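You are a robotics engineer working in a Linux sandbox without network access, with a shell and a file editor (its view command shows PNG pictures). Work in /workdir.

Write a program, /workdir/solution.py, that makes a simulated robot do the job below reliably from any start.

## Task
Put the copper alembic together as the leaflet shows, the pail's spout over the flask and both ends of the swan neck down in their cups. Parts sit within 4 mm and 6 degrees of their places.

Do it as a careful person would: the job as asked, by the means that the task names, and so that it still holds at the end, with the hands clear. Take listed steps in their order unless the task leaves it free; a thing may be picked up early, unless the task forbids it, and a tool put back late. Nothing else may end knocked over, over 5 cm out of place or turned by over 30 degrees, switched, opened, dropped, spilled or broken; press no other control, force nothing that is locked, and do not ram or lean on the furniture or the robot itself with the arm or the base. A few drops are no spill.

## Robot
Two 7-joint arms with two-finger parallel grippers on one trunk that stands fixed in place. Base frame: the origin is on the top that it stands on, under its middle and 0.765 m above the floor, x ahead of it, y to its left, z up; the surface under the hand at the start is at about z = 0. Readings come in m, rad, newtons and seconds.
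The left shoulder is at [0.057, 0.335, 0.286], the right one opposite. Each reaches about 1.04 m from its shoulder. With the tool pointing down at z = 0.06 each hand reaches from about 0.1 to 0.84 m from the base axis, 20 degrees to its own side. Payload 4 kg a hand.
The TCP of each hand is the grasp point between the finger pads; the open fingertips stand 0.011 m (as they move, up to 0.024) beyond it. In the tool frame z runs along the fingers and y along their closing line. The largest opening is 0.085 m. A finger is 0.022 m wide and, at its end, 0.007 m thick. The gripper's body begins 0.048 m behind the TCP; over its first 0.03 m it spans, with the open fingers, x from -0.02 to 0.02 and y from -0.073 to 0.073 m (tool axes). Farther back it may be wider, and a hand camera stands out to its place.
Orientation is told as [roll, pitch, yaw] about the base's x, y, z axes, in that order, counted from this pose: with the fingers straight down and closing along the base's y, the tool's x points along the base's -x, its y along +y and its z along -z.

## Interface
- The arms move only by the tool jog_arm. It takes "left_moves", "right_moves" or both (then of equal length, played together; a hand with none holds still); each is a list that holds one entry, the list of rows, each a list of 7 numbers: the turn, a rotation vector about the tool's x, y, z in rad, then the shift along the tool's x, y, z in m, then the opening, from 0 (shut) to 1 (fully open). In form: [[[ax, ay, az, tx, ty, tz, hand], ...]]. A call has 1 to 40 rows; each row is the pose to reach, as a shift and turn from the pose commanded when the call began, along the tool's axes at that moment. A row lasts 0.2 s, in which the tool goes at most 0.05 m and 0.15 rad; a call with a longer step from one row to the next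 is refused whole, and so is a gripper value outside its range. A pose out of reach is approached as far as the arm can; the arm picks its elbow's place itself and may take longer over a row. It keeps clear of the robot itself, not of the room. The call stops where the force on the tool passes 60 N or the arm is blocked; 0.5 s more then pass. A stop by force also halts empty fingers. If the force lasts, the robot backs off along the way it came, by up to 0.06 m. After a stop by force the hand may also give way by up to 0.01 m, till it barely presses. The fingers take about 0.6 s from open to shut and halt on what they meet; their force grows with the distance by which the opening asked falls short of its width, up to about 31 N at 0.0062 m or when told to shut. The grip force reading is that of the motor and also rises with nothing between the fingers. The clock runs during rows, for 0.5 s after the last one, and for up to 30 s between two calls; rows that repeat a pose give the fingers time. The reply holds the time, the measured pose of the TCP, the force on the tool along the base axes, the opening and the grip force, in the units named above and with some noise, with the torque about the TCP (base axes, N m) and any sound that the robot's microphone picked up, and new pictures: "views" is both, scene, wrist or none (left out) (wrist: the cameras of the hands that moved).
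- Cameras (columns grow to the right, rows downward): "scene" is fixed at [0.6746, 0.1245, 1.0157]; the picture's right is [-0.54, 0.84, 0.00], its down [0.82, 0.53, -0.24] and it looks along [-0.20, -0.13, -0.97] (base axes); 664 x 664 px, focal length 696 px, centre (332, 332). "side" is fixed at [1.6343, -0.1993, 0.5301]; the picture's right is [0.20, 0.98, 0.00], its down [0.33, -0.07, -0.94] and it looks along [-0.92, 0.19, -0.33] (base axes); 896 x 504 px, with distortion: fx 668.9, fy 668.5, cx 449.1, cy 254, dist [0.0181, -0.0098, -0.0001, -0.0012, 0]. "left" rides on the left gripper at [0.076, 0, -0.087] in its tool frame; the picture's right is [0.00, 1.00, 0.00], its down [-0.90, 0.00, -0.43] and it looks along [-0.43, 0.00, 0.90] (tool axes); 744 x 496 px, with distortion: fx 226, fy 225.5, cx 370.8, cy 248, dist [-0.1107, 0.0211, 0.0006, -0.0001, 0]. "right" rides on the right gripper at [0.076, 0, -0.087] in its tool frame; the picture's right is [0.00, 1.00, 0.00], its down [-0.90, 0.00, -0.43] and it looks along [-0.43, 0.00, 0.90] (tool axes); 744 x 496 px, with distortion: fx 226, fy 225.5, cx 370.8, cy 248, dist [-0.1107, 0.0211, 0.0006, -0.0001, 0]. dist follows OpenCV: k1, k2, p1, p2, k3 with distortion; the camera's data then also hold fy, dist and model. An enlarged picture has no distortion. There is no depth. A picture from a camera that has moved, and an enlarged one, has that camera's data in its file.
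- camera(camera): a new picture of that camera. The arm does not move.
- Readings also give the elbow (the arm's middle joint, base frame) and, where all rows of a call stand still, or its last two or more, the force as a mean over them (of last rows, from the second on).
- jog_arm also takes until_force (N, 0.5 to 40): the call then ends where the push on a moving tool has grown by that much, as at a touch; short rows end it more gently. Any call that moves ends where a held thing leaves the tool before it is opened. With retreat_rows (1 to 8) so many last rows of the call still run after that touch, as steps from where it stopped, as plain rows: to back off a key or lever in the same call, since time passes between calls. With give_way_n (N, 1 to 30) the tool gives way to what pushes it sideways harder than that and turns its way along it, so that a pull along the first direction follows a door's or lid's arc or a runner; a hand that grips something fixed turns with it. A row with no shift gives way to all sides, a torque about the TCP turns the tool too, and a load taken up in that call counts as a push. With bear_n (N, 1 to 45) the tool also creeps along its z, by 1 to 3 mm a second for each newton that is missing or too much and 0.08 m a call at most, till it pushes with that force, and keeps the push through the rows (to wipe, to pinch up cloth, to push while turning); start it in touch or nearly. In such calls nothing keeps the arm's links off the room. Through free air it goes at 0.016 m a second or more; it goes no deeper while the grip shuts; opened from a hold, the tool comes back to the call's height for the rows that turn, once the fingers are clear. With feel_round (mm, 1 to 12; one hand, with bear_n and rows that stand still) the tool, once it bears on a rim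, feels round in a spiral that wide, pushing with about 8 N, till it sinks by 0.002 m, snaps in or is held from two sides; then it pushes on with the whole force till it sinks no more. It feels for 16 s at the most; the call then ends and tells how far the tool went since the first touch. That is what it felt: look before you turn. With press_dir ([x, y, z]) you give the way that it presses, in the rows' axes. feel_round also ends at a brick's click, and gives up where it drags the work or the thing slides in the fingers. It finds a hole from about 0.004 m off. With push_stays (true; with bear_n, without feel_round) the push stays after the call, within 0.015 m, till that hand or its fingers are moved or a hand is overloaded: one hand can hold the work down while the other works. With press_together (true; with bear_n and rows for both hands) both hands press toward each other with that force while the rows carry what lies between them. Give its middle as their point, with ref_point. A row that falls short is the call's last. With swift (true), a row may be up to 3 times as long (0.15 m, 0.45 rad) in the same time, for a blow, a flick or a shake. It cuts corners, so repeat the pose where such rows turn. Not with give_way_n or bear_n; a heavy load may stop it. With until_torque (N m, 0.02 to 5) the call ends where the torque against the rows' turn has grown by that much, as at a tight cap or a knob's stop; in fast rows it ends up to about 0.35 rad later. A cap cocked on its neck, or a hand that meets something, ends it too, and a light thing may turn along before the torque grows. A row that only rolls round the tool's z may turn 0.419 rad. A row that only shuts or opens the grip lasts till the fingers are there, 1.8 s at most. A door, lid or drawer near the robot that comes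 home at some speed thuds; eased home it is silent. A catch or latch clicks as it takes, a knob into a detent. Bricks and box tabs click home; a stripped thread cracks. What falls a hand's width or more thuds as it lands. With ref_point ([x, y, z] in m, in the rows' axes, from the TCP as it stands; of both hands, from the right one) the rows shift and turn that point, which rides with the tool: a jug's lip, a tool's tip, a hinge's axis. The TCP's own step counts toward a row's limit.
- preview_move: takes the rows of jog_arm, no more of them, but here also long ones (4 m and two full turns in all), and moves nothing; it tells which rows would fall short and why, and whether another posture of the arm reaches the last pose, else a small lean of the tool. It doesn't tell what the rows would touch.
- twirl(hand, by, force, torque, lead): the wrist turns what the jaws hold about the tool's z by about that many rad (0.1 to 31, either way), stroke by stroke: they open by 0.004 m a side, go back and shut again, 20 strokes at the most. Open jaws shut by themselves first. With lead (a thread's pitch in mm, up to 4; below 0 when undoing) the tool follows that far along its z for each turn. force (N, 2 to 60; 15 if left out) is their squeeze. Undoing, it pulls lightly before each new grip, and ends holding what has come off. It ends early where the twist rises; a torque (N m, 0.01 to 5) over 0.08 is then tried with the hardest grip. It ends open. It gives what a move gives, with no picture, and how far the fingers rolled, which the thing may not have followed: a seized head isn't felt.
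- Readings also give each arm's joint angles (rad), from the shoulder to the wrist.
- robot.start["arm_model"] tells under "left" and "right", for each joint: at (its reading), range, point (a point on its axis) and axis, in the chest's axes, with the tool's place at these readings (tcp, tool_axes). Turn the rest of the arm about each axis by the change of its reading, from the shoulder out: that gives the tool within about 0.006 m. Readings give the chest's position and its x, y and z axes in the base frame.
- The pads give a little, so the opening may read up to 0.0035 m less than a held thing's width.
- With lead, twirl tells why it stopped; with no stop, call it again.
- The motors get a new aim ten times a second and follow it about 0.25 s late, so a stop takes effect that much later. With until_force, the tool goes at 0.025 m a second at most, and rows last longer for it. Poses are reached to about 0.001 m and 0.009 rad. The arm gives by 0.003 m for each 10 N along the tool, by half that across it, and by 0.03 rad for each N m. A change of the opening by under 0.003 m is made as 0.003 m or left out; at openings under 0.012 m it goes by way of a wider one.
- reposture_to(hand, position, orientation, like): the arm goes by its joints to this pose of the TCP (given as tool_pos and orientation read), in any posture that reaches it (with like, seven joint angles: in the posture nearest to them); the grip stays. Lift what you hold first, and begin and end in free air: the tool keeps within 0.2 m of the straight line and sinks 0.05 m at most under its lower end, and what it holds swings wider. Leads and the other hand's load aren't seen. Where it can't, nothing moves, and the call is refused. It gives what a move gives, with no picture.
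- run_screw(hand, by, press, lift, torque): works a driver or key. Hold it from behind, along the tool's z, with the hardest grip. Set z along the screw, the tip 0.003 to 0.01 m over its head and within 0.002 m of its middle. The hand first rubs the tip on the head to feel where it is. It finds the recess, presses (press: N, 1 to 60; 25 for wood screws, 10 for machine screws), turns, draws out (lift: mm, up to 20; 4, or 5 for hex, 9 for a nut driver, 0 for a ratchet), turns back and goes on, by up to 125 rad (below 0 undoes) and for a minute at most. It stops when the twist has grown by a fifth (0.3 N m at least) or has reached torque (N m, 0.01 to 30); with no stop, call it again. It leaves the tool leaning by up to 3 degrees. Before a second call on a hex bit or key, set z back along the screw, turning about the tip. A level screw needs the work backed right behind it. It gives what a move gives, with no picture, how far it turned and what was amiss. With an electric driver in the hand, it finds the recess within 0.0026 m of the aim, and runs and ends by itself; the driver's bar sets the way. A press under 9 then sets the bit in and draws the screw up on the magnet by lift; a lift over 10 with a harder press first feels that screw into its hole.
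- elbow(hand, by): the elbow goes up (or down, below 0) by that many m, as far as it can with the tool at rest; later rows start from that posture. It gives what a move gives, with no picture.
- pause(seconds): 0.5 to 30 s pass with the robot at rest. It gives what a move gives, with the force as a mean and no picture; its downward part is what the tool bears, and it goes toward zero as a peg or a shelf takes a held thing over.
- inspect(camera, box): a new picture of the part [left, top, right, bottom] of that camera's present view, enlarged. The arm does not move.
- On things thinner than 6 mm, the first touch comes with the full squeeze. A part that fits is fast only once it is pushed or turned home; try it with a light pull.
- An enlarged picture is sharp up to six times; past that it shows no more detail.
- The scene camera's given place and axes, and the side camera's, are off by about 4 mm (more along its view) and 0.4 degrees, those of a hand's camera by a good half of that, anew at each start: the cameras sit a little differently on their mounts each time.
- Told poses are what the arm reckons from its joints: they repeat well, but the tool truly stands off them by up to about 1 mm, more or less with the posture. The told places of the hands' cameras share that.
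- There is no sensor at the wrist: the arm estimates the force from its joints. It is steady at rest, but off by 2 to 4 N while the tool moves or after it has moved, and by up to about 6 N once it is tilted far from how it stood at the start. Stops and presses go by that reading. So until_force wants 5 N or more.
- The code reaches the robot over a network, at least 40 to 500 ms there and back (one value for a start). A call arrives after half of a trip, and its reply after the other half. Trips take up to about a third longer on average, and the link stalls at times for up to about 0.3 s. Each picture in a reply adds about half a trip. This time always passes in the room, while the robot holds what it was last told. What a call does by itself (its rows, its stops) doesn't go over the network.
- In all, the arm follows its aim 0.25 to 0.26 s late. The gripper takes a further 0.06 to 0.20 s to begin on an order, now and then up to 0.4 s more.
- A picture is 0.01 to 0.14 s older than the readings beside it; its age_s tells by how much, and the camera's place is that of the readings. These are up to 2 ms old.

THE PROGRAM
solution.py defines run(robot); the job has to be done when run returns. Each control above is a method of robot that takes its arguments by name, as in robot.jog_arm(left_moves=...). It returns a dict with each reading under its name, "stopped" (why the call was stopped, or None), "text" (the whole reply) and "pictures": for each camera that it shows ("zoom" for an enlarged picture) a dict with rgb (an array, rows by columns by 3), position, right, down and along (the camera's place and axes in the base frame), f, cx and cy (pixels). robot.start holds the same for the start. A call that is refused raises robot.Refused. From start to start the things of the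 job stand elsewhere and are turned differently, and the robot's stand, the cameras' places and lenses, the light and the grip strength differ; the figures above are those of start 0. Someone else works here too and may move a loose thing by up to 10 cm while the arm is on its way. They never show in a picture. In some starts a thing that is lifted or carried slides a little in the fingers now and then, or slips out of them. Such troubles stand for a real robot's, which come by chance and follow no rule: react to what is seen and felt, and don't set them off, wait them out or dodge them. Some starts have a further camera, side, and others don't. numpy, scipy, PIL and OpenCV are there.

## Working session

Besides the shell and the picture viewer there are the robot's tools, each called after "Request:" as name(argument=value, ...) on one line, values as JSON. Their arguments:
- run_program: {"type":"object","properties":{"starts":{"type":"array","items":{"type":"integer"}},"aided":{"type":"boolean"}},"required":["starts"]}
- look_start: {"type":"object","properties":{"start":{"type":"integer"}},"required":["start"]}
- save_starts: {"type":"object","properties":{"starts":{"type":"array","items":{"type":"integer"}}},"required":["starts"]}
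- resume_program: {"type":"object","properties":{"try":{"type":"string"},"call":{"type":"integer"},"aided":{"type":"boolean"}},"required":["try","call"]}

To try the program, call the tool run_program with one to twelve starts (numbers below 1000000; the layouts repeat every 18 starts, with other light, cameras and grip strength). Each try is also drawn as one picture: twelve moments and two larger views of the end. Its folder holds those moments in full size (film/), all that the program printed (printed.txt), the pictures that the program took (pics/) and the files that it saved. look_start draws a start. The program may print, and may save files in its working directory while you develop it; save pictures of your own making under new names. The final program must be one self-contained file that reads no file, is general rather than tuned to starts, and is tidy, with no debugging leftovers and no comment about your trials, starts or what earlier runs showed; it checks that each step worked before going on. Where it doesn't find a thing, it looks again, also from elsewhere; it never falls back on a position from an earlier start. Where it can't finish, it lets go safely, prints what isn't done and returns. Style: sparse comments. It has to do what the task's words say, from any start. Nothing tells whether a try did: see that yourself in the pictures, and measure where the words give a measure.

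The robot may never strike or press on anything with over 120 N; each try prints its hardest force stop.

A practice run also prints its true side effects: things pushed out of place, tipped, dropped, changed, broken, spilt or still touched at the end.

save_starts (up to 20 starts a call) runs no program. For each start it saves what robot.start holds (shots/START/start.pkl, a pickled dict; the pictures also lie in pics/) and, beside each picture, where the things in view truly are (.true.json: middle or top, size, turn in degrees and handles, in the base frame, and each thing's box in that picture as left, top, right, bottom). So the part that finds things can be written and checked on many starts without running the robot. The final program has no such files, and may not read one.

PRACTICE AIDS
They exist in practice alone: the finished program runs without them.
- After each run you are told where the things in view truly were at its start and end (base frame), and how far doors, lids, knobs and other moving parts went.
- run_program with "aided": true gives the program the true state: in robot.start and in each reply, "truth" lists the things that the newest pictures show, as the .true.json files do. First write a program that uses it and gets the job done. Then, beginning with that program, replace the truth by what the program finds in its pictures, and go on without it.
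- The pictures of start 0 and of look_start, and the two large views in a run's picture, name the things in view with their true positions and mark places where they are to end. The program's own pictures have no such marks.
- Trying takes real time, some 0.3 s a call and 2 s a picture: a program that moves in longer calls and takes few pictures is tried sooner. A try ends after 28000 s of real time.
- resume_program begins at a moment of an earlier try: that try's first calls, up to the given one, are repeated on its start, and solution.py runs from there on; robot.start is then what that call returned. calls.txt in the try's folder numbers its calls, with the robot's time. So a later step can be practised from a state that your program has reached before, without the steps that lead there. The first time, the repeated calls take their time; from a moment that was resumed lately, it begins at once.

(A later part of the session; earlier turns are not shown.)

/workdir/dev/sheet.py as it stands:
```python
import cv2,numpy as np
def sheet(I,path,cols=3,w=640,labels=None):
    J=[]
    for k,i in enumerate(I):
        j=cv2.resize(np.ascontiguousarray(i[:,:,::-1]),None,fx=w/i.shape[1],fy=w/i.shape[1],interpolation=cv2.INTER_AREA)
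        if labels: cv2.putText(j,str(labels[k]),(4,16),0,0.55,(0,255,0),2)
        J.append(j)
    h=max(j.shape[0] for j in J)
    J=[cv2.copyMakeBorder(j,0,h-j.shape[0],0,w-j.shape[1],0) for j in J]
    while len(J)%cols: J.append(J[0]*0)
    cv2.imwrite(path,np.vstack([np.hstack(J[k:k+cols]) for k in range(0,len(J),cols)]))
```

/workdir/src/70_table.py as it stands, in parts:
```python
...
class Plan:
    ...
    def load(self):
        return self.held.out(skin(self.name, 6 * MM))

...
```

```bash
cd /workdir && ls runs/034_start101/pics | tail -12; ls runs/034_start101/pics | wc -l; find . -iname "*leaf*" -not -path "./runs/*" | head; python - <<'E'
import json,glob
f=sorted(glob.glob('shots/*/pics/*scene.true.json'))[:1]
print(f)
for t in (lambda d: d if isinstance(d,list) else d.get('things',d))(json.load(open(f[0]))):
    print(json.dumps(t)[:330])
E
```

```text
348_zoom.json
348_zoom.png
351_zoom.json
351_zoom.png
352_zoom.json
352_zoom.png
355_zoom.json
355_zoom.png
358_zoom.json
358_zoom.png
362_zoom.json
362_zoom.png
172
['shots/0/pics/000_scene.true.json']
{"name": "alembic stand", "centre": [0.459, -0.029, 0.049], "size": [0.26, 0.12, 0.098], "yaw": 134.0, "tilt": 0, "foot_top_z": [0.0, 0.098], "box": [227, 266, 413, 376]}
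{"name": "spirit burner", "centre": [0.832, -0.115, 0.028], "size": [0.04, 0.04, 0.039], "yaw": 134.0, "tilt": 0, "foot_top_z": [0.008, 0.047], "box": [105, 490, 138, 520]}
{"name": "onion helmet", "centre": [0.608, -0.163, 0.042], "size": [0.06, 0.06, 0.068], "yaw": 134.0, "tilt": 0, "foot_top_z": [0.008, 0.076], "box": [164, 331, 207, 373]}
{"name": "iron brazier ring", "centre": [0.607, 0.017, 0.029], "size": [0.076, 0.076, 0.058], "yaw": -163.0, "tilt": 0, "foot_top_z": [0.0, 0.058], "box": [261, 389, 317, 448]}
{"name": "lavender column", "centre": [0.668, -0.251, 0.038], "size": [0.057, 0.057, 0.06], "yaw": 134.0, "tilt": 0, "foot_top_z": [0.008, 0.068], "box": [83, 329, 134, 376]}
{"name": "copper boiler", "centre": [0.75, -0.179, 0.052], "size": [0.095, 0.095, 0.088], "yaw": 134.0, "tilt": 0, "foot_top_z": [0.008, 0.096], "box": [79, 394, 150, 464]}
{"name": "swan neck", "centre": [0.274, 0.141, 0.075], "size": [0.128, 0.016, 0.125], "yaw": 134.0, "tilt": 0, "foot_top_z": [0.012, 0.137], "box": [447, 250, 531, 275]}
{"name": "brass sieve", "centre": [0.702, 0.076, 0.015], "size": [0.048, 0.048, 0.029], "yaw": -84.0, "tilt": 0, "foot_top_z": [0.0, 0.029], "box": [272, 483, 306, 518]}
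{"name": "cooling coil", "centre": [0.338, 0.187, 0.061], "size": [0.051, 0.051, 0.105], "yaw": 111.0, "tilt": 0, "foot_top_z": [0.008, 0.113], "box": [468, 304, 512, 347]}
{"name": "cooling pail", "centre": [0.418, 0.312, 0.046], "size": [0.09, 0.058, 0.075], "yaw": 152.0, "tilt": 0, "foot_top_z": [0.008, 0.083], "box": [504, 398, 562, 431]}
{"name": "blue glass flask", "centre": [0.292, 0.291, 0.036], "size": [0.036, 0.036, 0.056], "yaw": -31.0, "tilt": 0, "foot_top_z": [0.008, 0.064], "box": [550, 325, 581, 353]}
{"name": "alembic leaflet", "centre": [0.279, -0.218, 0.133], "size": [0.42, 0.193, 0.265], "yaw": 137.0, "tilt": 0, "foot_top_z": [0.0, 0.265], "box": [89, 0, 425, 253]}
{"name": "flower bunch", "centre": [0.57, -0.456, 0.254], "size": [0.321, 0.229, 0.497], "yaw": 45.0, "tilt": 0, "foot_top_z": [0.006, 0.503], "box": [0, 58, 43, 220]}
{"name": "alembic part tray", "centre": [0.344, 0.249, 0.043], "size": [0.24, 0.3, 0.086], "yaw": 134.0, "tilt": 0, "foot_top_z": [0.0, 0.086], "box": [418, 246, 608, 473]}
{"name": "flower jug", "centre": [0.598, -0.458, 0.101], "size": [0.179, 0.133, 0.201], "yaw": -5.0, "tilt": 0, "foot_top_z": [0.0, 0.201], "handles": [[0.674, -0.465, 0.14]], "box": [0, 172, 83, 274]}
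```

View /workdir/runs/034_start104/film.png

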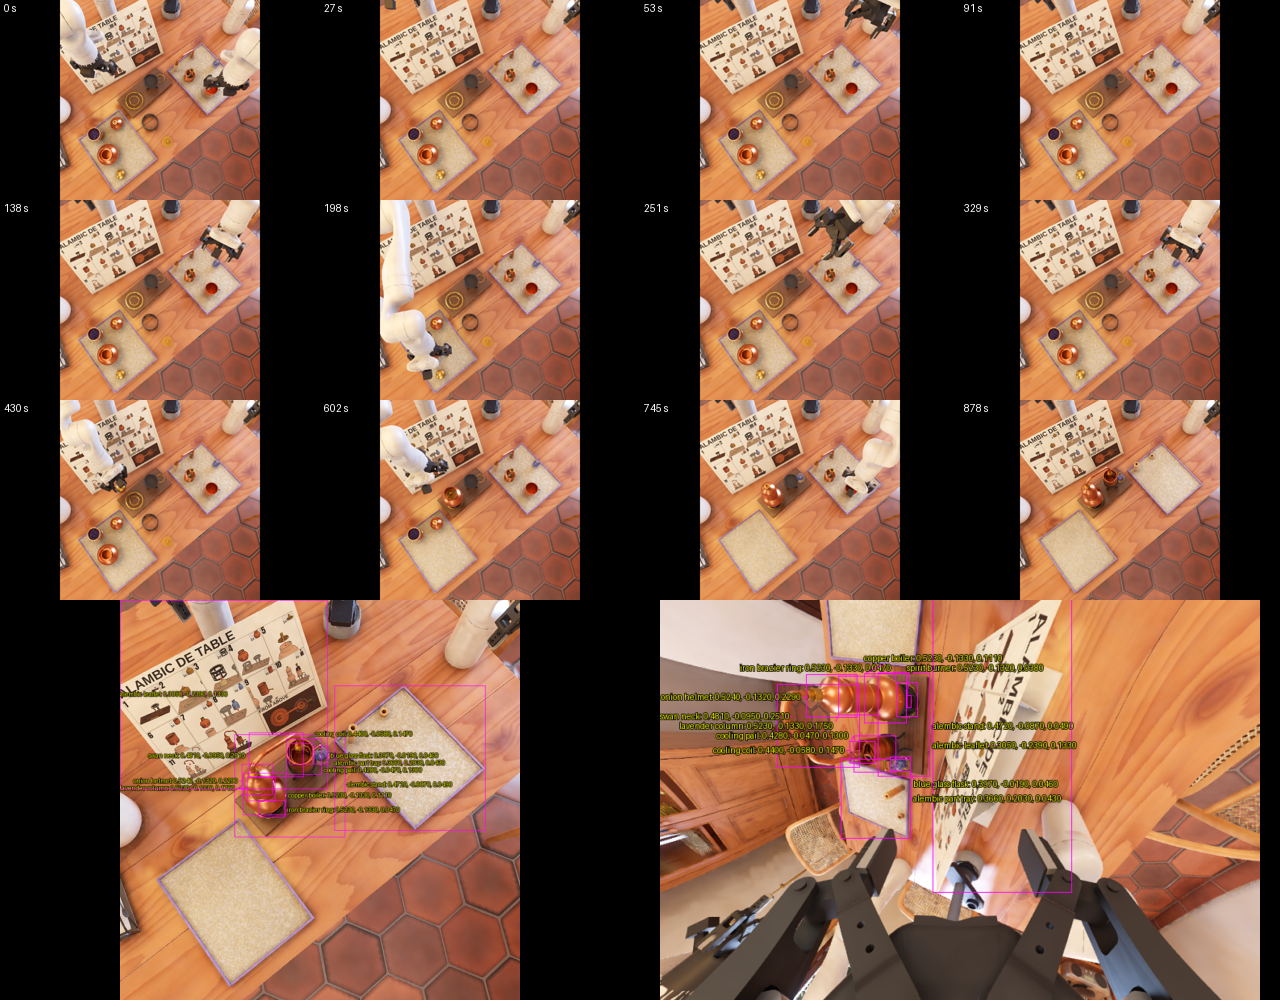

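```bash
cd /workdir && head -5 runs/034_start104/calls.txt | cut -c1-250; for s in 96 97 98 99 100 101 102 103 104 105; do echo "== $s"; grep -n -i "stopped\|thud\|left the\|sound\|refus" runs/034_start$s/calls.txt | cut -c1-260 | grep -v "push\b" | head -8; done
```

```text
1 2.0 s jog_arm
2 5.9 s jog_arm
3 9.8 s jog_arm
4 12.8 s jog_arm
5 15.4 s reposture_to
== 96
== 97
== 98
== 99
== 100
== 101
== 102
== 103
== 104
== 105
```

```bash
cd /workdir && cat src/80_job.py
```

```text
# ---------------------------------------------------------------- the job

LEVEL = np.array([3 * MM, 3 * MM, 0, 0, 0, 0])
TURNING = LEVEL + [0, 0, 0, 0, 0, 0.05]
FREE = np.array([5 * MM] * 3 + [0.15] * 3)
CIRCLE = np.array([bearing(angle) for angle in HEADINGS])
SWEEP = np.array([(0.34, 0.31, 0), (0.44, 0.16, 0), (0.56, 0.06, 0), (0.68, -0.02, 0), (0.77, -0.14, 0)])
SLANTS = (0, 0), (0.9, 0.12), (-0.9, 0.12)
MERITS = 1.0, 0.85, 0.75   # what a find needs after one, two and three sweeps
PRESENT = 0.65             # the evidence that it takes to believe a close look
OVER_PARTS = 0.145         # an empty hand travels this high, in case a part has been moved
HOVER = 24 * MM            # a part waits this high over the rim of its socket
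TRIES = 5


def around(name, pose, margin):
    points = pose.out(skin(name, 8 * MM))
    return (points[:, None] + margin * np.vstack([np.eye(3)[:2], -np.eye(3)[:2]])).reshape(-1, 3)


class Job:
    def __init__(self, robot):
        self.robot = robot
        self.arms = [Arm(robot, side) for side in ("left", "right")]
        self.table = Table()
        self.carried = self.home = self.first_views = None

    # ---- moving

    def travel(self, arm, goal, load=None):
        """Goes there over all that is known, once the other arm is out of the way; by its rest pose if need be."""
        room = self.table.room()
        for other in self.arms:
            if other is not arm and max(apart(other.aim, other.rest)) > 0.03:
                other.follow(room.way(other, other.aim, other.rest, hand_points(other.width), OVER_PARTS), 0.03)
        hand = hand_points(max(arm.width, arm.opening))
        body, lowest, step = (hand, OVER_PARTS, 0.03) if load is None else (np.vstack([hand, load]), 0.0, 0.022)
        try:
            ways = [room.way(arm, arm.aim, goal, body, lowest)]
        except NoWay:
            ways = [room.way(arm, *ends, body, lowest) for ends in ((arm.aim, arm.rest), (arm.rest, goal))]
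        for way in ways:
            arm.follow(way, step)

    def look(self, spot, height, swing=0.0, back=0.0):
        """Brings a hand's camera about that high over the spot and that far short of it; gives the arm."""
        room, body = self.table.room(), hand_points(OPEN)
        options = [(abs(short - back) + 0.04 * abs(veer) + higher + 0.03 * (apart(arm.aim, arm.rest)[0] < 0.03)
                    - 0.15 * arm.sign * spot[1], arm, short, swing + veer, height + higher)
                   for arm in self.arms for short in np.arange(0, 0.5, 0.04) for veer in (0, 0.5, -0.5, 1, -1)
                   for higher in (0, 0.04, 0.08, 0.14)]
        for _, arm, short, veer, high in sorted(options, key=lambda option: option[0]):
            heading = np.arctan2(*(spot - arm.shoulder)[1::-1]) + veer
            R = attitude(heading, 0.18 + np.arctan2(short, high))
            tool = Pose(spot - short * bearing(heading) + high * UP - R @ arm.lens.p, R)
            if room.passes(arm, tool, body, 0.05) and room.lift(tool.out(body), 0.028) == 0:
                try:
                    self.travel(arm, tool)
                    return arm
                except NoWay:
                    pass
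        raise Trouble("no hand can get a view")

    # ---- finding

    def sweep(self, number):
        """Takes a camera over the table, from another side each time; gives the arm and the spot under it."""
        number %= len(SLANTS)
        for spot in SWEEP[::(-1) ** number]:
            yield self.look(spot, 0.42, *SLANTS[number]), spot

    def find_furniture(self, first):
        table, views, wanted = self.table, [], FURNITURE
        left, right = self.arms
        for arm, tool in ((right, Pose((0.34, -0.25, 0.42), attitude(0, 0.55))),
                          (left, Pose((0.42, 0.04, 0.42), attitude(-1.0, 0.85)))):
            self.travel(arm, tool)
            views.append(arm.overview())
        table.flowers = find_flowers(views)
        for number, bar in enumerate(MERITS, first):
            views += [arm.overview() for arm, _ in self.sweep(number)]
            table.things = {name: pose for name, pose in table.things.items() if name not in (*wanted, *PARTS)}
            table.search(wanted, Relief(views, *AREA, 5 * MM), bar)
            wanted = [name for name in wanted if name not in table.things]
            if not wanted:
                break
        if "stand" in wanted:
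            raise Trouble("the stand is not to be seen")
        self.look_down("stand", 0.2)

    def find_parts(self, first):
        """Finds all parts that are not on the stand; for what it misses it looks again from elsewhere."""
        table, views = self.table, []

        def missing():
            return [name for name in PARTS if name not in table.things]

        table.things = {name: pose for name, pose in table.things.items() if name not in PARTS or name in table.placed}
        for number, bar in enumerate(MERITS, first):
            if not missing():
                break
            latest = [arm.view(spot + 0.23 * CIRCLE) for arm, spot in self.sweep(number)]
            views, self.first_views = views + latest, self.first_views or latest
            relief = Relief(views, *AREA, 2 * MM)
            table.search(missing(), relief, bar)
            if "neck" in table.things:
                table.things.setdefault("rack", table.things["neck"])
            known = {name: pose for name, pose in table.things.items() if name in PARTS}
            spots = table.lying_neck(relief) if "neck" in missing() else []
            for spot in spots + newcomers(self.first_views, latest, known)[:len(missing()) + 2]:
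                if missing():
                    self.study(missing(), spot)

    def study(self, names, spot):
        """Looks at a place from three sides and measures the one of the parts that is there; tells whether one is."""
        table, reach = self.table, max(map(size_of, names)) + 0.03
        views = [self.look(spot, 0.22, *slant).view(spot + reach * CIRCLE, table.screens(*names)) for slant in SLANTS]
        name, fit = max(((name, table.fit(name, spot, views)) for name in names), key=lambda find: find[1].evidence)
        if fit.evidence > PRESENT:
            table.things[name] = fit.pose
            table.unsure.pop(name, None)
        return fit.evidence > PRESENT

    def look_down(self, name, height=0.16):
        """Looks straight down on a thing, to tell how it is turned."""
        table, pose = self.table, self.table.things[name]
        arm = self.look(pose.p + height_of(name) * UP, height)
        view = arm.view(around(name, pose, 0.04), table.screens(name))
        pieces = [piece for piece in body_of(name) if piece is not HELIX]
        fit = refine([view], pieces, slide(view, pieces, pose, 10 * MM), LEVEL if name in PARTS else TURNING)
        if name in PARTS:
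            part = PARTS[name]
            pose = swivel([view], part.mark, SHAPES[name], fit.pose, np.radians(np.arange(0, 360 / part.ways, 2)))
            fit = refine([view], pieces + part.mark, pose, TURNING)
        self.believe(name, fit, 12 * MM)

    def examine(self, name, closely):
        """Takes the look that a part needs before its grip is chosen."""
        pose = self.table.things[name]
        if closely or pose.lean > 0.01:
            if not self.study([name], pose.out(middle_of(name))):
                raise Trouble(f"the {name} is not where it was")
        elif PARTS[name].mark and name != "neck":
            self.look_down(name)

    def believe(self, name, fit, leeway):
        if fit.evidence < PRESENT or np.linalg.norm(fit.pose.p - self.table.things[name].p) > leeway:
            raise Trouble(f"the {name} is not where it was")
        self.table.things[name] = fit.pose

    def locate(self, name, arm, reach):
        """Measures a part that stands before the hand."""
        pose, pieces = self.table.things[name], SHAPES[name]
        if name == "neck" and max(apart(pose, self.table.things.get("rack", Pose())) / [8 * MM, 0.06]) < 1:
            pieces = pieces + SHAPES["rack"]
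        view = arm.view(around(name, pose, reach), self.table.screens(name, "rack"))
        freedom = TURNING if PARTS[name].mark or pose.lean > 0.1 else LEVEL
        fit = refine([view], pieces, slide(view, pieces, pose, reach), freedom, pivot=middle_of(name))
        self.believe(name, fit, 7 * MM)

    def side_view(self, pose):
        """A picture of the neck from the camera that is most square to it, trued up on the parts around it."""
        things, marks = self.table.things, ("helmet", "pail", "coil")
        arm = max(self.arms, key=lambda arm: abs(unit(pose.into((arm.pose @ arm.lens).p))[1]))
        view = arm.view(np.vstack([around(name, things[name], 0.01) for name in marks] + [around("neck", pose, 0.01)]))
        hands, shifts = [(fingers(arm.width), arm.pose) for arm in self.arms], []
        for name in marks:
            view.screens = hands + self.table.screens(name, "neck") + [(SHAPES["neck"], pose)]
            axes = view.axes(things[name].p)
            start = slide(view, body_of(name), things[name], 7 * MM, axes.T[:2])
            shifts.append(things[name].p - refine([view], body_of(name), start, LEVEL, axes=axes).pose.p)
        view.camera, view.screens = view.camera.moved(np.median(shifts, 0)), hands + self.table.screens("neck")
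        return view

    def sight(self, name, pose, arm):
        if name == "neck" and abs(unit(pose.into((arm.pose @ arm.lens).p) - middle_of(name))[1]) < 0.5:
            return self.side_view(pose)
        return arm.view(around(name, pose, 0.01), self.table.screens(name))

    def in_hand(self, plan, view=None):
        """Checks that the part is still in the fingers and measures how it sits there now."""
        self.check_grip(plan)
        name, tool = plan.name, plan.arm.pose
        pivot, pose = plan.pinch, tool @ plan.held
        view = view or self.sight(name, pose, plan.arm)

        def fit_from(pose):
            return refine([view], SHAPES[name], pose, [2 * MM, 0.3 * MM, 1.5 * MM, 0.005, 0.03, 0.005],
                          pivot=pivot, axes=tool.R)

        swung = (pose @ Pose(pivot, turn(angle * tool.R[:, 1] @ pose.R)) @ Pose(-pivot)
                 for angle in np.radians(range(-12, 13, 3)))
        fit, slid = fit_from(pose), max((fit_from(slide(view, SHAPES[name], start, 10 * MM, tool.R.T[[0, 2]]))
                                         for start in swung), key=lambda fit: fit.evidence)
        if slid.evidence > fit.evidence + 0.1:
            fit = slid
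        if fit.evidence < 0.5:
            raise Trouble(f"the {name} has shifted in the hand")
        plan.held = tool.inv() @ fit.pose

    def check_grip(self, plan):
        if abs(plan.arm.width - plan.width) > 5 * MM:
            raise Trouble(f"the {plan.name} is not in the hand")

    def sits(self, name, arm):
        """Whether a part is on its seat; None if it does not show there at all."""
        table, pieces, pose = self.table, SHAPES[name], self.table.things[name]
        view = self.sight(name, pose, arm)
        pose = slide(view, pieces, pose, 8 * MM, view.axes(pose.p).T[:2])
        fit = refine([view], pieces, pose, [3 * MM] * 3 + [0.03] * 3)
        if fit.evidence < PRESENT or not top_shows(view, name, fit.pose):
            return None
        seat = Pose(table.seat(name).p).spun(fit.pose.yaw)
        miss = fit.pose.out(skin(name, 8 * MM)) - seat.out(skin(name, 8 * MM))
        right = bool(np.linalg.norm(miss[:, :2], axis=1).max() < 4.5 * MM and miss[:, 2].max() < 3.5 * MM)
        table.things[name] = seat if right else fit.pose
        return right

    def audit(self):
        """Looks from several sides at what shows on the stand, and strikes off what is not on its seat."""
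        table = self.table
        table.things.update(table.ghosts())
        table.placed.update(table.unsure)
        table.unsure.clear()
        for name in reversed(PARTS):
            if name in table.placed and (name == "flask" or not table.cover(name)):
                verdicts = []
                for swing, _ in SLANTS:
                    if True not in verdicts:
                        arm = self.look(table.things[name].p + height_of(name) * UP, 0.16, swing, 0.08)
                        verdicts.append(self.sits(name, arm))
                table.seated.discard(name)
                if True in verdicts and (name != "pail" or self.spout_over_flask()):
                    table.seated.add(name)
                elif set(verdicts) == {None}:
                    table.placed.remove(name)
                    table.unsure[name] = table.things["stand"].inv() @ table.things.pop(name)

    def spout_over_flask(self):
        self.look_down("pail")
        things = self.table.things
        return abs(wrap(things["pail"].yaw - np.arctan2(*(things["flask"].p - things["pail"].p)[1::-1]))) < 0.07

    # ---- handling

    def take(self, plan):
        name, arm, things = plan.name, plan.arm, self.table.things
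        arm.opening = OPEN
        self.travel(arm, plan.tool(things[name]) @ plan.away)
        self.locate(name, arm, 15 * MM)
        arm.opening = min(plan.width + 12 * MM, OPEN)
        arm.go(plan.tool(things[name]) @ plan.away)
        if not arm.go(plan.tool(things[name]), step=0.012, until_force=9):
            raise Trouble(f"the hand met something by the {name}")
        self.locate(name, arm, 6 * MM)
        if abs(arm.pose.into(plan.tool(things[name]).p)[1]) > 1.2 * MM:
            arm.go(plan.tool(things[name]))
        arm.grip(0)
        self.check_grip(plan)
        self.carried, self.home, pinch = plan, things.pop(name), plan.pinch
        self.table.placed.discard(name)
        self.table.seated.discard(name)
        plan.held = arm.pose.inv() @ self.home
        plan.held.p[1] -= plan.held.out(pinch)[1]

    def sockets(self, name):
        bases = {PARTS[name].base: PARTS[name].socket}
        return {**bases, "helmet": SHAPES["helmet"]} if name == "neck" else bases

    def lookout(self, plan, height):
        """A pose beside the seat from which the camera sees the socket past the part."""
        name, arm, table = plan.name, plan.arm, self.table
        room, body = table.room(), np.vstack([hand_points(arm.width), plan.load])
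        over = plan.tool(table.seat(name) @ plan.stance, PARTS[name].depth * MM + height)

        def merit(tool):
            view = View(arm.whole, tool @ arm.lens, [(fingers(arm.width), tool), (SHAPES[name], tool @ plan.held)])
            sights = []
            for base, pieces in self.sockets(name).items():
                points, _, seen = outline(view, pieces, table.things[base], 5 * MM)
                sights.append(seen and seen * unit(view.camera.p - table.things[base].out(points.mean(0)))[2])
            return min(sights) - np.linalg.norm(tool.p - over.p) - 0.3 * np.linalg.norm(tool.p - arm.aim.p)

        tools = [over.moved(aside * bearing(angle) + higher * UP) for angle in HEADINGS[::2]
                 for aside, higher in ((0.035, 0.0), (0.06, 0.0), (0.09, 0.0), (0.06, 0.04), (0.09, 0.04))]
        tools = [tool for tool in tools if room.lift(tool.out(body), 0.014) == 0 and room.passes(arm, tool, body, 0.02)]
        return max(tools, key=merit, default=over)

    def measure_sockets(self, plan, height):
        name, arm, things = plan.name, plan.arm, self.table.things
        self.travel(arm, self.lookout(plan, height), plan.load)
        sockets = self.sockets(name)
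        points = [things[base].out(piece.skin(8 * MM)) for base in sockets for piece in sockets[base]]
        view = arm.view(np.vstack(points + [around(name, arm.pose @ plan.held, 8 * MM)]))
        self.in_hand(plan, None if name == "neck" else view)
        view.screens.append((SHAPES[name], arm.pose @ plan.held))
        for base, pieces in sockets.items():
            self.believe(base, refine([view], pieces, slide(view, pieces, things[base], 7 * MM), LEVEL), 8 * MM)

    def lower(self, plan, place, depth, play):
        """Lets the part down into a place that deep; tells whether it got within the play of the bottom."""
        arm = plan.arm
        self.travel(arm, plan.tool(place, depth + HOVER), plan.load)
        arm.go(plan.tool(place, depth + play + 6 * MM))
        self.in_hand(plan)
        arm.go(plan.tool(place, depth + play + MM))
        for stir in (1.3 * MM, 0):
            arm.go(plan.tool(place, -0.7 * play), step=0.005, until_force=10)
            self.check_grip(plan)
            if plan.name == "neck" or arm.pose.p[2] > plan.tool(place, play).p[2]:
                self.in_hand(plan)
            short = arm.pose.p[2] - plan.tool(place).p[2]
            if short < play:
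                return np.abs(arm.pose.out(plan.load) - plan.tool(place).out(plan.load)).max() < 2.5 * play
            if stir:
                arm.jog([plan.tool(place.moved(stir * way), short - 2 * MM) for way in CIRCLE[::2]])
        return False

    def release(self, plan, place):
        self.table.things[plan.name], self.carried = place, None
        plan.arm.withdraw(plan.arm.aim.R @ plan.away.p)

    def put(self, plan):
        name, table = plan.name, self.table
        if not table.placed:   # the empty stand is loose, so it is first checked from above its dish
            self.measure_sockets(plan, 0.09)
        for _ in range(2):
            self.measure_sockets(plan, HOVER)
            place = table.seat(name) @ plan.stance
            if self.lower(plan, place, PARTS[name].depth * MM, 2.2 * MM):
                table.placed.add(name)
                self.release(plan, place)
                if not self.sits(name, plan.arm) or (name == "pail" and not self.spout_over_flask()):
                    raise Trouble(f"the {name} does not sit right")
                table.seated.add(name)
                return
            plan.arm.go(plan.tool(place, PARTS[name].depth * MM + HOVER))
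        raise Trouble(f"the {name} does not go in")

    def set_down(self, plan):
        if not self.lower(plan, plan.spot @ plan.stance, 0, 5 * MM):
            raise Trouble(f"something is in the way of the {plan.name}")
        self.release(plan, plan.result)

    def mount(self, name, again):
        """Takes a part to its seat, after standing it up or making room for it if need be."""
        table = self.table
        if name not in table.things:
            raise Trouble(f"the {name} is not to be seen")
        while cover := table.cover(name):
            plan = next(table.shifts(self.arms, cover), None)
            if cover == "neck" or not plan:
                raise Trouble(f"the {cover} is in the way of the {name}")
            self.take(plan)
            self.set_down(plan)
        for move in range(5):
            self.examine(name, again or move > 0)
            plan = table.advance(self.arms, name) or table.detour(self.arms, name)
            if plan.name != name:
                self.examine(plan.name, False)
                plan = table.detour(self.arms, name)
            self.take(plan)
            if not plan.spot:
                return self.put(plan)
            self.set_down(plan)
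        raise Trouble(f"the {name} cannot be brought to its seat")

    def free_hands(self):
        """Sets down what is still held where it came from, and draws the hands back."""
        plan, table = self.carried, self.table
        if plan:
            plan.arm.grip(0)
        if plan and plan.arm.width > 4 * MM:
            hanging = np.vstack([plan.load, plan.load - 0.02 * plan.arm.pose.R[2]])
            self.travel(plan.arm, plan.tool(self.home, 0.05), hanging)
            plan.arm.go(plan.tool(self.home, -1.5 * MM), step=0.005, until_force=8)
            self.release(plan, self.home)
        elif plan:
            self.carried = None
            if not plan.spot:
                seat = table.seat(plan.name) @ plan.stance
                if np.linalg.norm((plan.tool(seat).p - plan.arm.pose.p)[:2]) < 0.02:
                    table.unsure[plan.name] = table.things["stand"].inv() @ seat
        for arm in self.arms:
            if arm.opening < OPEN:
                arm.withdraw(0.06 * UP)

    def assemble(self):
        """Works through the parts; after any trouble it frees its hands and takes stock again."""
        table, setbacks = self.table, []
        for arm in self.arms:
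            arm.unwind()
            arm.calibrate()
        while table.remaining() and setbacks.count(len(table.seated)) < TRIES and len(setbacks) < 3 * TRIES:
            try:
                self.free_hands()
                self.audit()
                first = max(setbacks.count(len(table.seated)) - 1, 0)
                if not table.placed:
                    self.find_furniture(first)
                    self.audit()
                self.find_parts(first)
                while table.remaining():
                    self.mount(table.remaining()[0], len(table.seated) in setbacks)
            except Exception as trouble:   # also a refused call, or a picture that cannot be measured
                print(f"Setback: {trouble}.")
                setbacks.append(len(table.seated))

    def finish(self):
        try:
            self.free_hands()
            for arm in self.arms:
                self.travel(arm, arm.rest)
        except (Trouble, self.robot.Refused) as trouble:
            print(f"The arms stay where they are: {trouble}.")
        missing = ", ".join(self.table.remaining())
        print(f"Not in place: {missing}." if missing else "The alembic is put together.")


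def run(robot):
    job = Job(robot)
    job.assemble()
    job.finish()
```

```bash
cd /workdir && python - <<'E'
from PIL import Image, ImageDraw
import glob
rows=[]
for s in (98,103,100):
    fs=sorted(glob.glob(f'runs/034_start{s}/film/*.png'))
    print(s,[f.split('/')[-1] for f in fs], Image.open(fs[0]).size)
E
cat dev/s1.py | head -30; ls runs/034_start104/pics/*.png | sed 's/.*\///' | tr '\n' ' ' | cut -c1-1500; awk '$2>170 && $2<440' runs/034_start104/calls.txt | tr '\n' ';' | cut -c1-2500
```

```text
98 ['00_0s.png', '01_28s.png', '02_66s.png', '03_93s.png', '04_134s.png', '05_191s.png', '06_268s.png', '07_334s.png', '08_418s.png', '09_519s.png', '10_718s.png', '11_870s.png'] (640, 400)
103 ['00_0s.png', '01_28s.png', '02_54s.png', '03_99s.png', '04_147s.png', '05_187s.png', '06_249s.png', '07_311s.png', '08_423s.png', '09_526s.png', '10_652s.png', '11_803s.png'] (640, 400)
100 ['00_0s.png', '01_24s.png', '02_50s.png', '03_77s.png', '04_119s.png', '05_177s.png', '06_222s.png', '07_279s.png', '08_352s.png', '09_455s.png', '10_567s.png', '11_672s.png'] (640, 400)
import sys,glob,cv2
from sheet import sheet
run,a,b=sys.argv[1],int(sys.argv[2]),int(sys.argv[3])
F=[f for f in sorted(glob.glob(f'/workdir/runs/{run}/pics/*.png')) if a<=int(f.split('/')[-1].split('_')[0])<=b]
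sheet([cv2.imread(f)[:,:,::-1] for f in F],'/workdir/view/s1.png',4,330,[f.split('/')[-1][:4] for f in F])
000_left.png 000_right.png 000_scene.png 000_side.png 008_zoom.png 017_zoom.png 022_right.png 034_left.png 037_left.png 041_left.png 045_left.png 047_left.png 057_right.png 062_zoom.png 067_zoom.png 071_zoom.png 075_zoom.png 077_zoom.png 086_zoom.png 090_zoom.png 093_zoom.png 107_right.png 118_left.png 120_left.png 123_left.png 127_left.png 129_left.png 137_right.png 142_zoom.png 146_zoom.png 150_zoom.png 153_zoom.png 155_zoom.png 163_zoom.png 166_zoom.png 168_zoom.png 172_zoom.png 177_zoom.png 180_zoom.png 187_zoom.png 189_zoom.png 192_zoom.png 198_zoom.png 202_zoom.png 204_zoom.png 207_zoom.png 211_zoom.png 215_zoom.png 221_zoom.png 224_zoom.png 227_zoom.png 233_zoom.png 236_zoom.png 242_zoom.png 250_zoom.png 253_zoom.png 258_zoom.png 261_zoom.png 267_zoom.png 276_zoom.png 279_zoom.png 284_zoom.png 287_zoom.png 294_zoom.png 297_zoom.png 300_zoom.png 304_zoom.png 307_zoom.png 314_zoom.png 321_zoom.png 324_zoom.png 330_zoom.png 333_zoom.png 339_zoom.png 341_zoom.png 343_zoom.png 347_zoom.png 350_zoom.png 353_zoom.png 359_zoom.png 361_zoom.png 363_zoom.png 366_zoom.png 369_zoom.png 375_zoom.png 378_zoom.png 384_zoom.png 388_zoom.png 391_zoom.png 394_zoom.png 395_zoom.png 398_zoom.png 401_zoom.png 405_zoom.png 
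66 197.5 s jog_arm;67 200.2 s jog_arm;68 200.6 s inspect;69 202.5 s jog_arm;70 206.1 s jog_arm;71 206.5 s inspect;72 208.6 s jog_arm;73 210.9 s jog_arm;74 212.4 s jog_arm;75 214.4 s jog_arm;76 216.3 s jog_arm;77 218.7 s jog_arm;78 222.0 s jog_arm;79 224.6 s jog_arm;80 227.4 s jog_arm;81 230.1 s jog_arm;82 232.3 s reposture_to;83 232.7 s camera;84 236.2 s jog_arm;85 238.3 s reposture_to;86 240.5 s reposture_to;87 243.8 s jog_arm;88 245.7 s reposture_to;89 247.4 s reposture_to;90 250.9 s jog_arm;91 253.2 s reposture_to;92 253.6 s camera;93 258.4 s jog_arm;94 258.8 s camera;95 262.1 s jog_arm;96 264.1 s reposture_to;97 264.5 s camera;98 267.6 s jog_arm;99 269.6 s reposture_to;100 270.0 s camera;101 273.2 s jog_arm;102 273.7 s camera;103 277.5 s jog_arm;104 281.0 s jog_arm;105 282.8 s reposture_to;106 284.6 s reposture_to;107 288.1 s jog_arm;108 291.8 s jog_arm;109 292.3 s camera;110 310.6 s jog_arm;111 312.7 s reposture_to;112 315.3 s jog_arm;113 315.7 s inspect;114 320.3 s jog_arm;115 322.6 s reposture_to;116 325.8 s jog_arm;117 326.1 s inspect;118 329.3 s jog_arm;119 331.6 s reposture_to;120 332.1 s inspect;121 335.0 s jog_arm;122 337.3 s reposture_to;123 337.7 s inspect;124 340.6 s jog_arm;125 341.0 s inspect;126 344.9 s jog_arm;127 348.4 s jog_arm;128 350.2 s reposture_to;129 352.0 s reposture_to;130 355.6 s jog_arm;131 359.4 s jog_arm;132 359.8 s inspect;133 384.7 s jog_arm;134 385.1 s inspect;135 387.4 s jog_arm;136 387.7 s inspect;137 390.1 s jog_arm;138 392.0 s reposture_to;139 394.6 s jog_arm;140 395.0 s inspect;141 406.2 s jog_arm;142 408.7 s jog_arm;143 411.2 s reposture_to;144 411.6 s inspect;145 413.6 s jog_arm;146 417.3 s jog_arm;147 417.7 s inspect;148 419.8 s jog_arm;149 424.2 s jog_arm;150 427.1 s jog_arm;151 430.2 s jog_arm;152 432.7 s reposture_to;153 433.1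 s inspect;154 435.4 s jog_arm;155 435.7 s inspect;156 438.4 s jog_arm;157 439.7 s jog_arm;
```

```bash
cd /workdir/dev && python - <<'E'
import cv2,glob
from sheet import sheet
def F(s,names): return [f'/workdir/runs/034_start{s}/{n}.png' for n in names]
fs=F(104,['pics/086_zoom','pics/093_zoom','pics/142_zoom','pics/150_zoom'])+F(98,['film/03_93s','film/08_418s','film/09_519s','film/10_718s'])+F(103,['film/03_99s','film/06_249s','film/07_311s','film/11_803s'])+F(100,['film/08_352s','film/09_455s','film/11_672s'])+F(98,['film/11_870s'])
def crop(f):
    im=cv2.imread(f)[:,:,::-1]
    if 'film' in f:
        cols=(im.sum((0,2))>3000).nonzero()[0]; im=im[:,cols[0]:cols[-1]+1]
    return im
sheet([crop(f) for f in fs],'/workdir/view/s1.png',4,360,[f.split('start')[1].replace('/film/',' ').replace('/pics/',' ')[:-4] for f in fs])
E
```

```text
(no output)
```

View /workdir/view/s1.png

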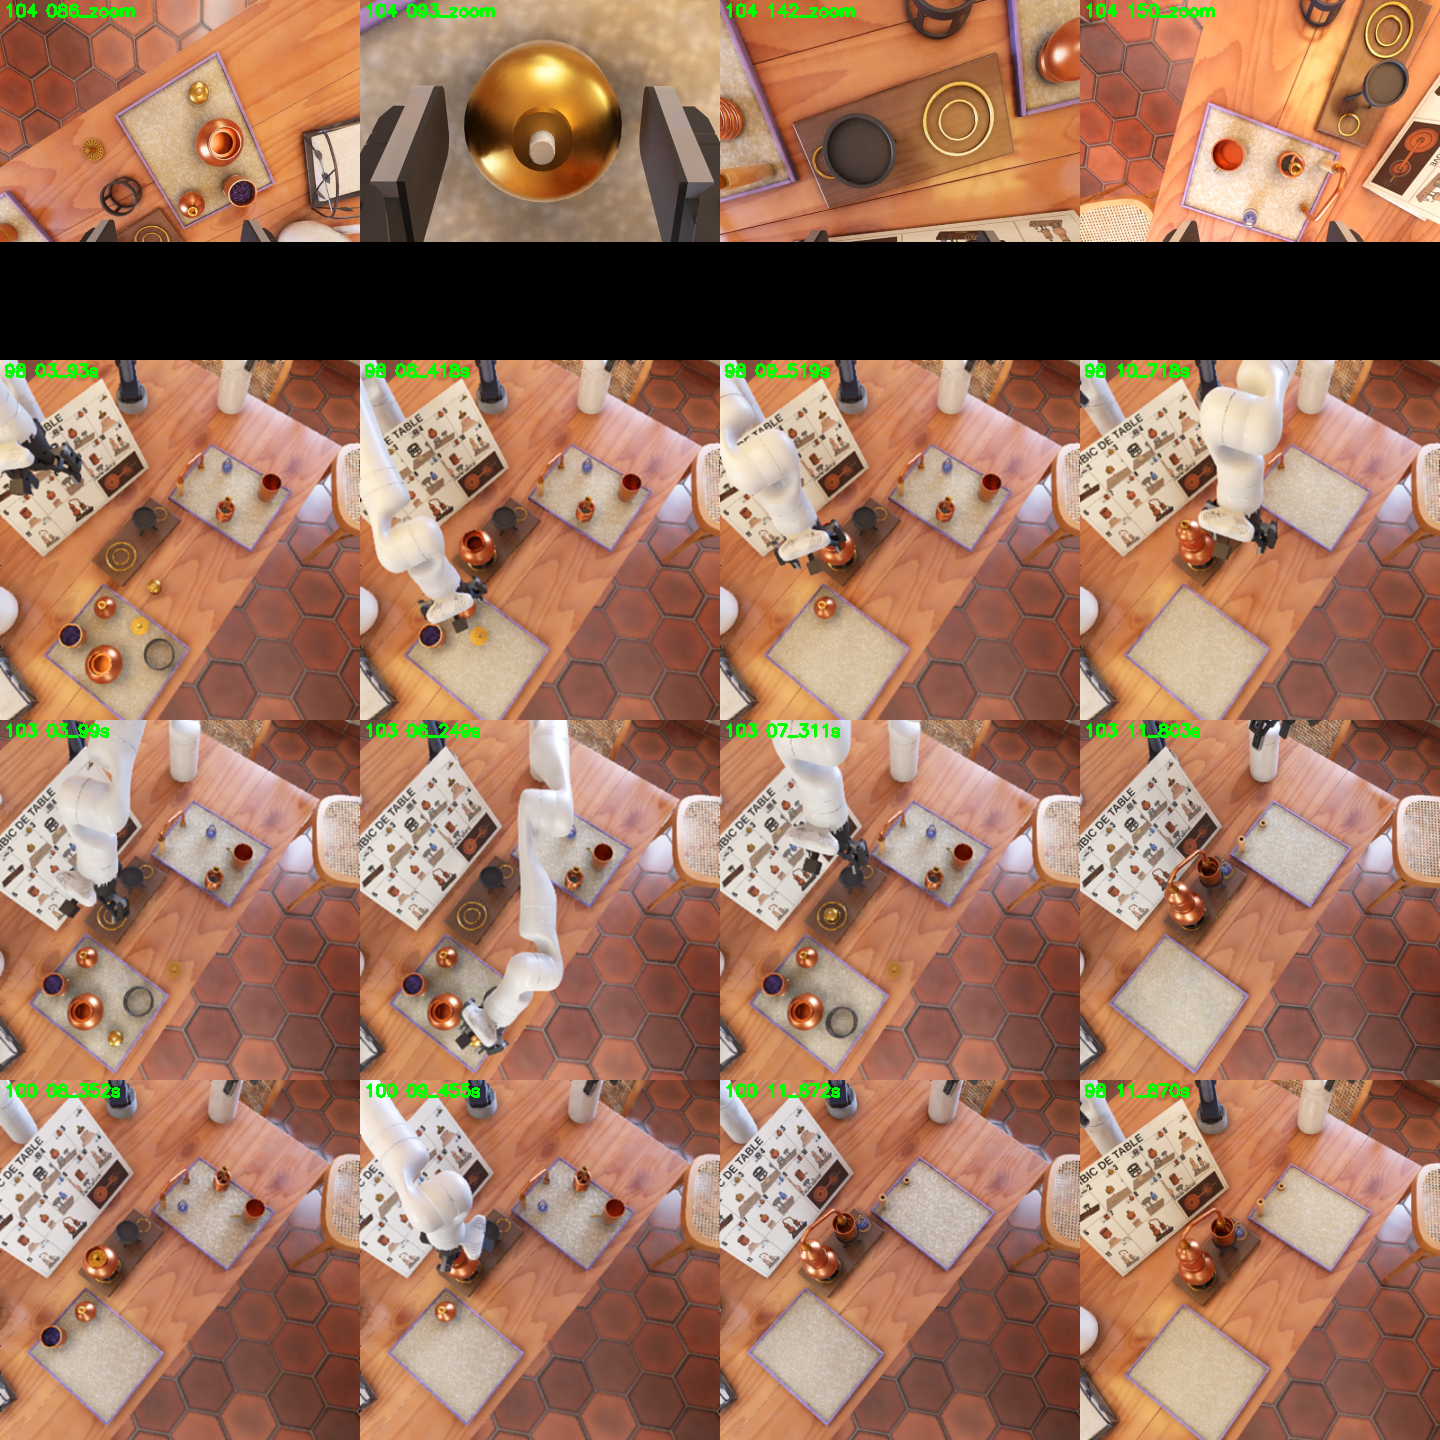

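```bash
cd /workdir/dev && python - <<'E'
import glob,json
for s in (103,98,100):
    calls=[l.split() for l in open(f'/workdir/runs/034_start{s}/calls.txt')]
    pc=[c for c in calls if c[3] in('inspect','camera')]
    pics=sorted(f for f in glob.glob(f'/workdir/runs/034_start{s}/pics/*.png') if '/000_' not in f)
    print(s,len(pc),len(pics),' '.join(f"{p.split('/')[-1][:3]}@{float(c[1]):.0f}" for p,c in zip(pics,pc)))
E
```

```text
103 92 92 008@15 015@28 021@37 033@56 036@61 040@66 043@71 046@74 049@77 053@102 056@106 058@109 061@112 063@115 067@119 070@147 072@150 076@155 078@158 080@161 092@183 096@189 098@192 100@195 111@217 125@248 129@253 135@263 137@265 140@270 147@278 153@290 156@294 159@300 161@305 163@308 166@311 168@314 171@318 175@345 180@354 189@370 192@402 195@407 199@416 203@423 210@432 224@461 227@466 234@479 237@484 243@493 253@516 256@521 262@531 265@535 271@545 277@555 280@560 285@572 288@577 295@586 304@607 307@613 312@622 315@625 321@635 329@652 332@658 335@667 338@672 344@680 349@688 351@692 354@697 358@708 361@712 367@721 370@724 372@728 374@731 377@736 380@744 383@748 389@762 392@765 395@771 398@779 399@779 402@783 405@787 409@794
98 94 94 008@14 017@36 022@43 034@62 037@67 040@72 044@76 047@79 058@98 062@121 067@130 071@136 074@141 077@144 087@163 091@194 094@199 099@207 101@209 105@213 111@222 115@228 128@253 131@258 137@268 141@275 148@284 158@306 161@311 167@322 170@327 177@336 180@342 187@354 191@363 194@368 198@373 200@376 208@393 211@418 213@420 218@429 224@447 227@452 232@463 236@466 242@476 248@487 252@492 257@503 260@507 266@517 270@522 273@527 277@536 280@540 287@550 291@564 294@570 298@578 301@584 307@592 310@600 312@603 315@608 319@618 322@621 328@630 330@632 332@637 334@639 338@644 341@651 344@656 350@669 352@672 354@676 358@682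 365@697 368@705 371@710 374@715 377@718 384@735 391@767 396@776 405@798 408@832 411@837 414@845 415@845 418@849 421@853 425@860
100 78 78 007@13 016@26 021@34 033@52 036@56 039@60 043@65 045@68 057@86 061@107 066@116 070@121 074@126 076@128 087@147 098@194 102@198 106@206 108@208 112@211 118@219 130@240 132@242 135@247 143@261 147@266 153@274 159@283 162@287 168@298 171@302 177@310 181@316 184@321 191@333 194@337 200@346 209@365 215@376 218@380 221@385 223@387 234@408 240@438 243@443 247@451 251@455 257@463 260@468 263@474 268@482 271@486 277@494 286@514 289@520 293@530 296@535 303@543 307@552 309@556 312@561 318@572 321@576 327@584 329@587 332@594 335@598 338@603 345@618 348@622 355@634 357@638 360@642 363@650 364@650 367@653 370@657 374@662
```

```bash
cd /workdir/dev && python - <<'E'
import cv2,glob
from sheet import sheet
def F(s,ns): return [glob.glob(f'/workdir/runs/034_start{s}/pics/{n:03d}_*.png')[0] for n in ns]
fs=F(103,[111,125,129,135,137,147,153,156])+F(98,[187,191,384,391])+F(100,[200,209,215,218])
sheet([cv2.imread(f)[:,:,::-1] for f in fs],'/workdir/view/s1.png',4,360,[f.split('start')[1].replace('/pics/',' ')[:-4] for f in fs])
E
```

```text
(no output)
```

View /workdir/view/s1.png

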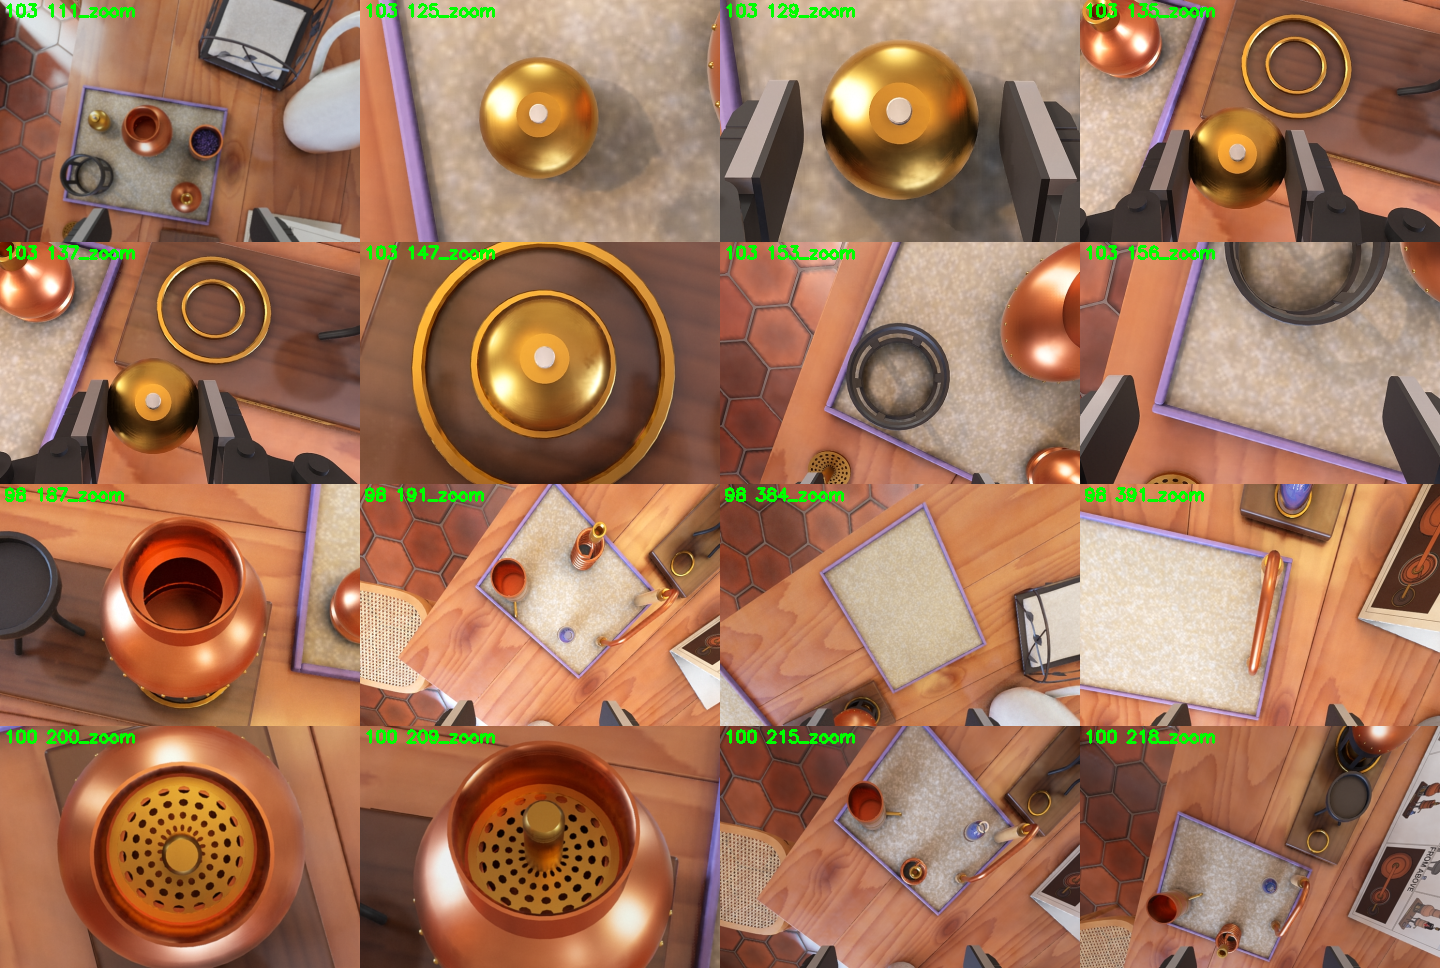

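```bash
cd /workdir/dev && python s1.py 034_start98 344 425 && cat ../runs/034_start98/printed.txt
```

```text
Setback: the sieve is not where it was.
Setback: the neck is not where it was.
The alembic is put together.
```

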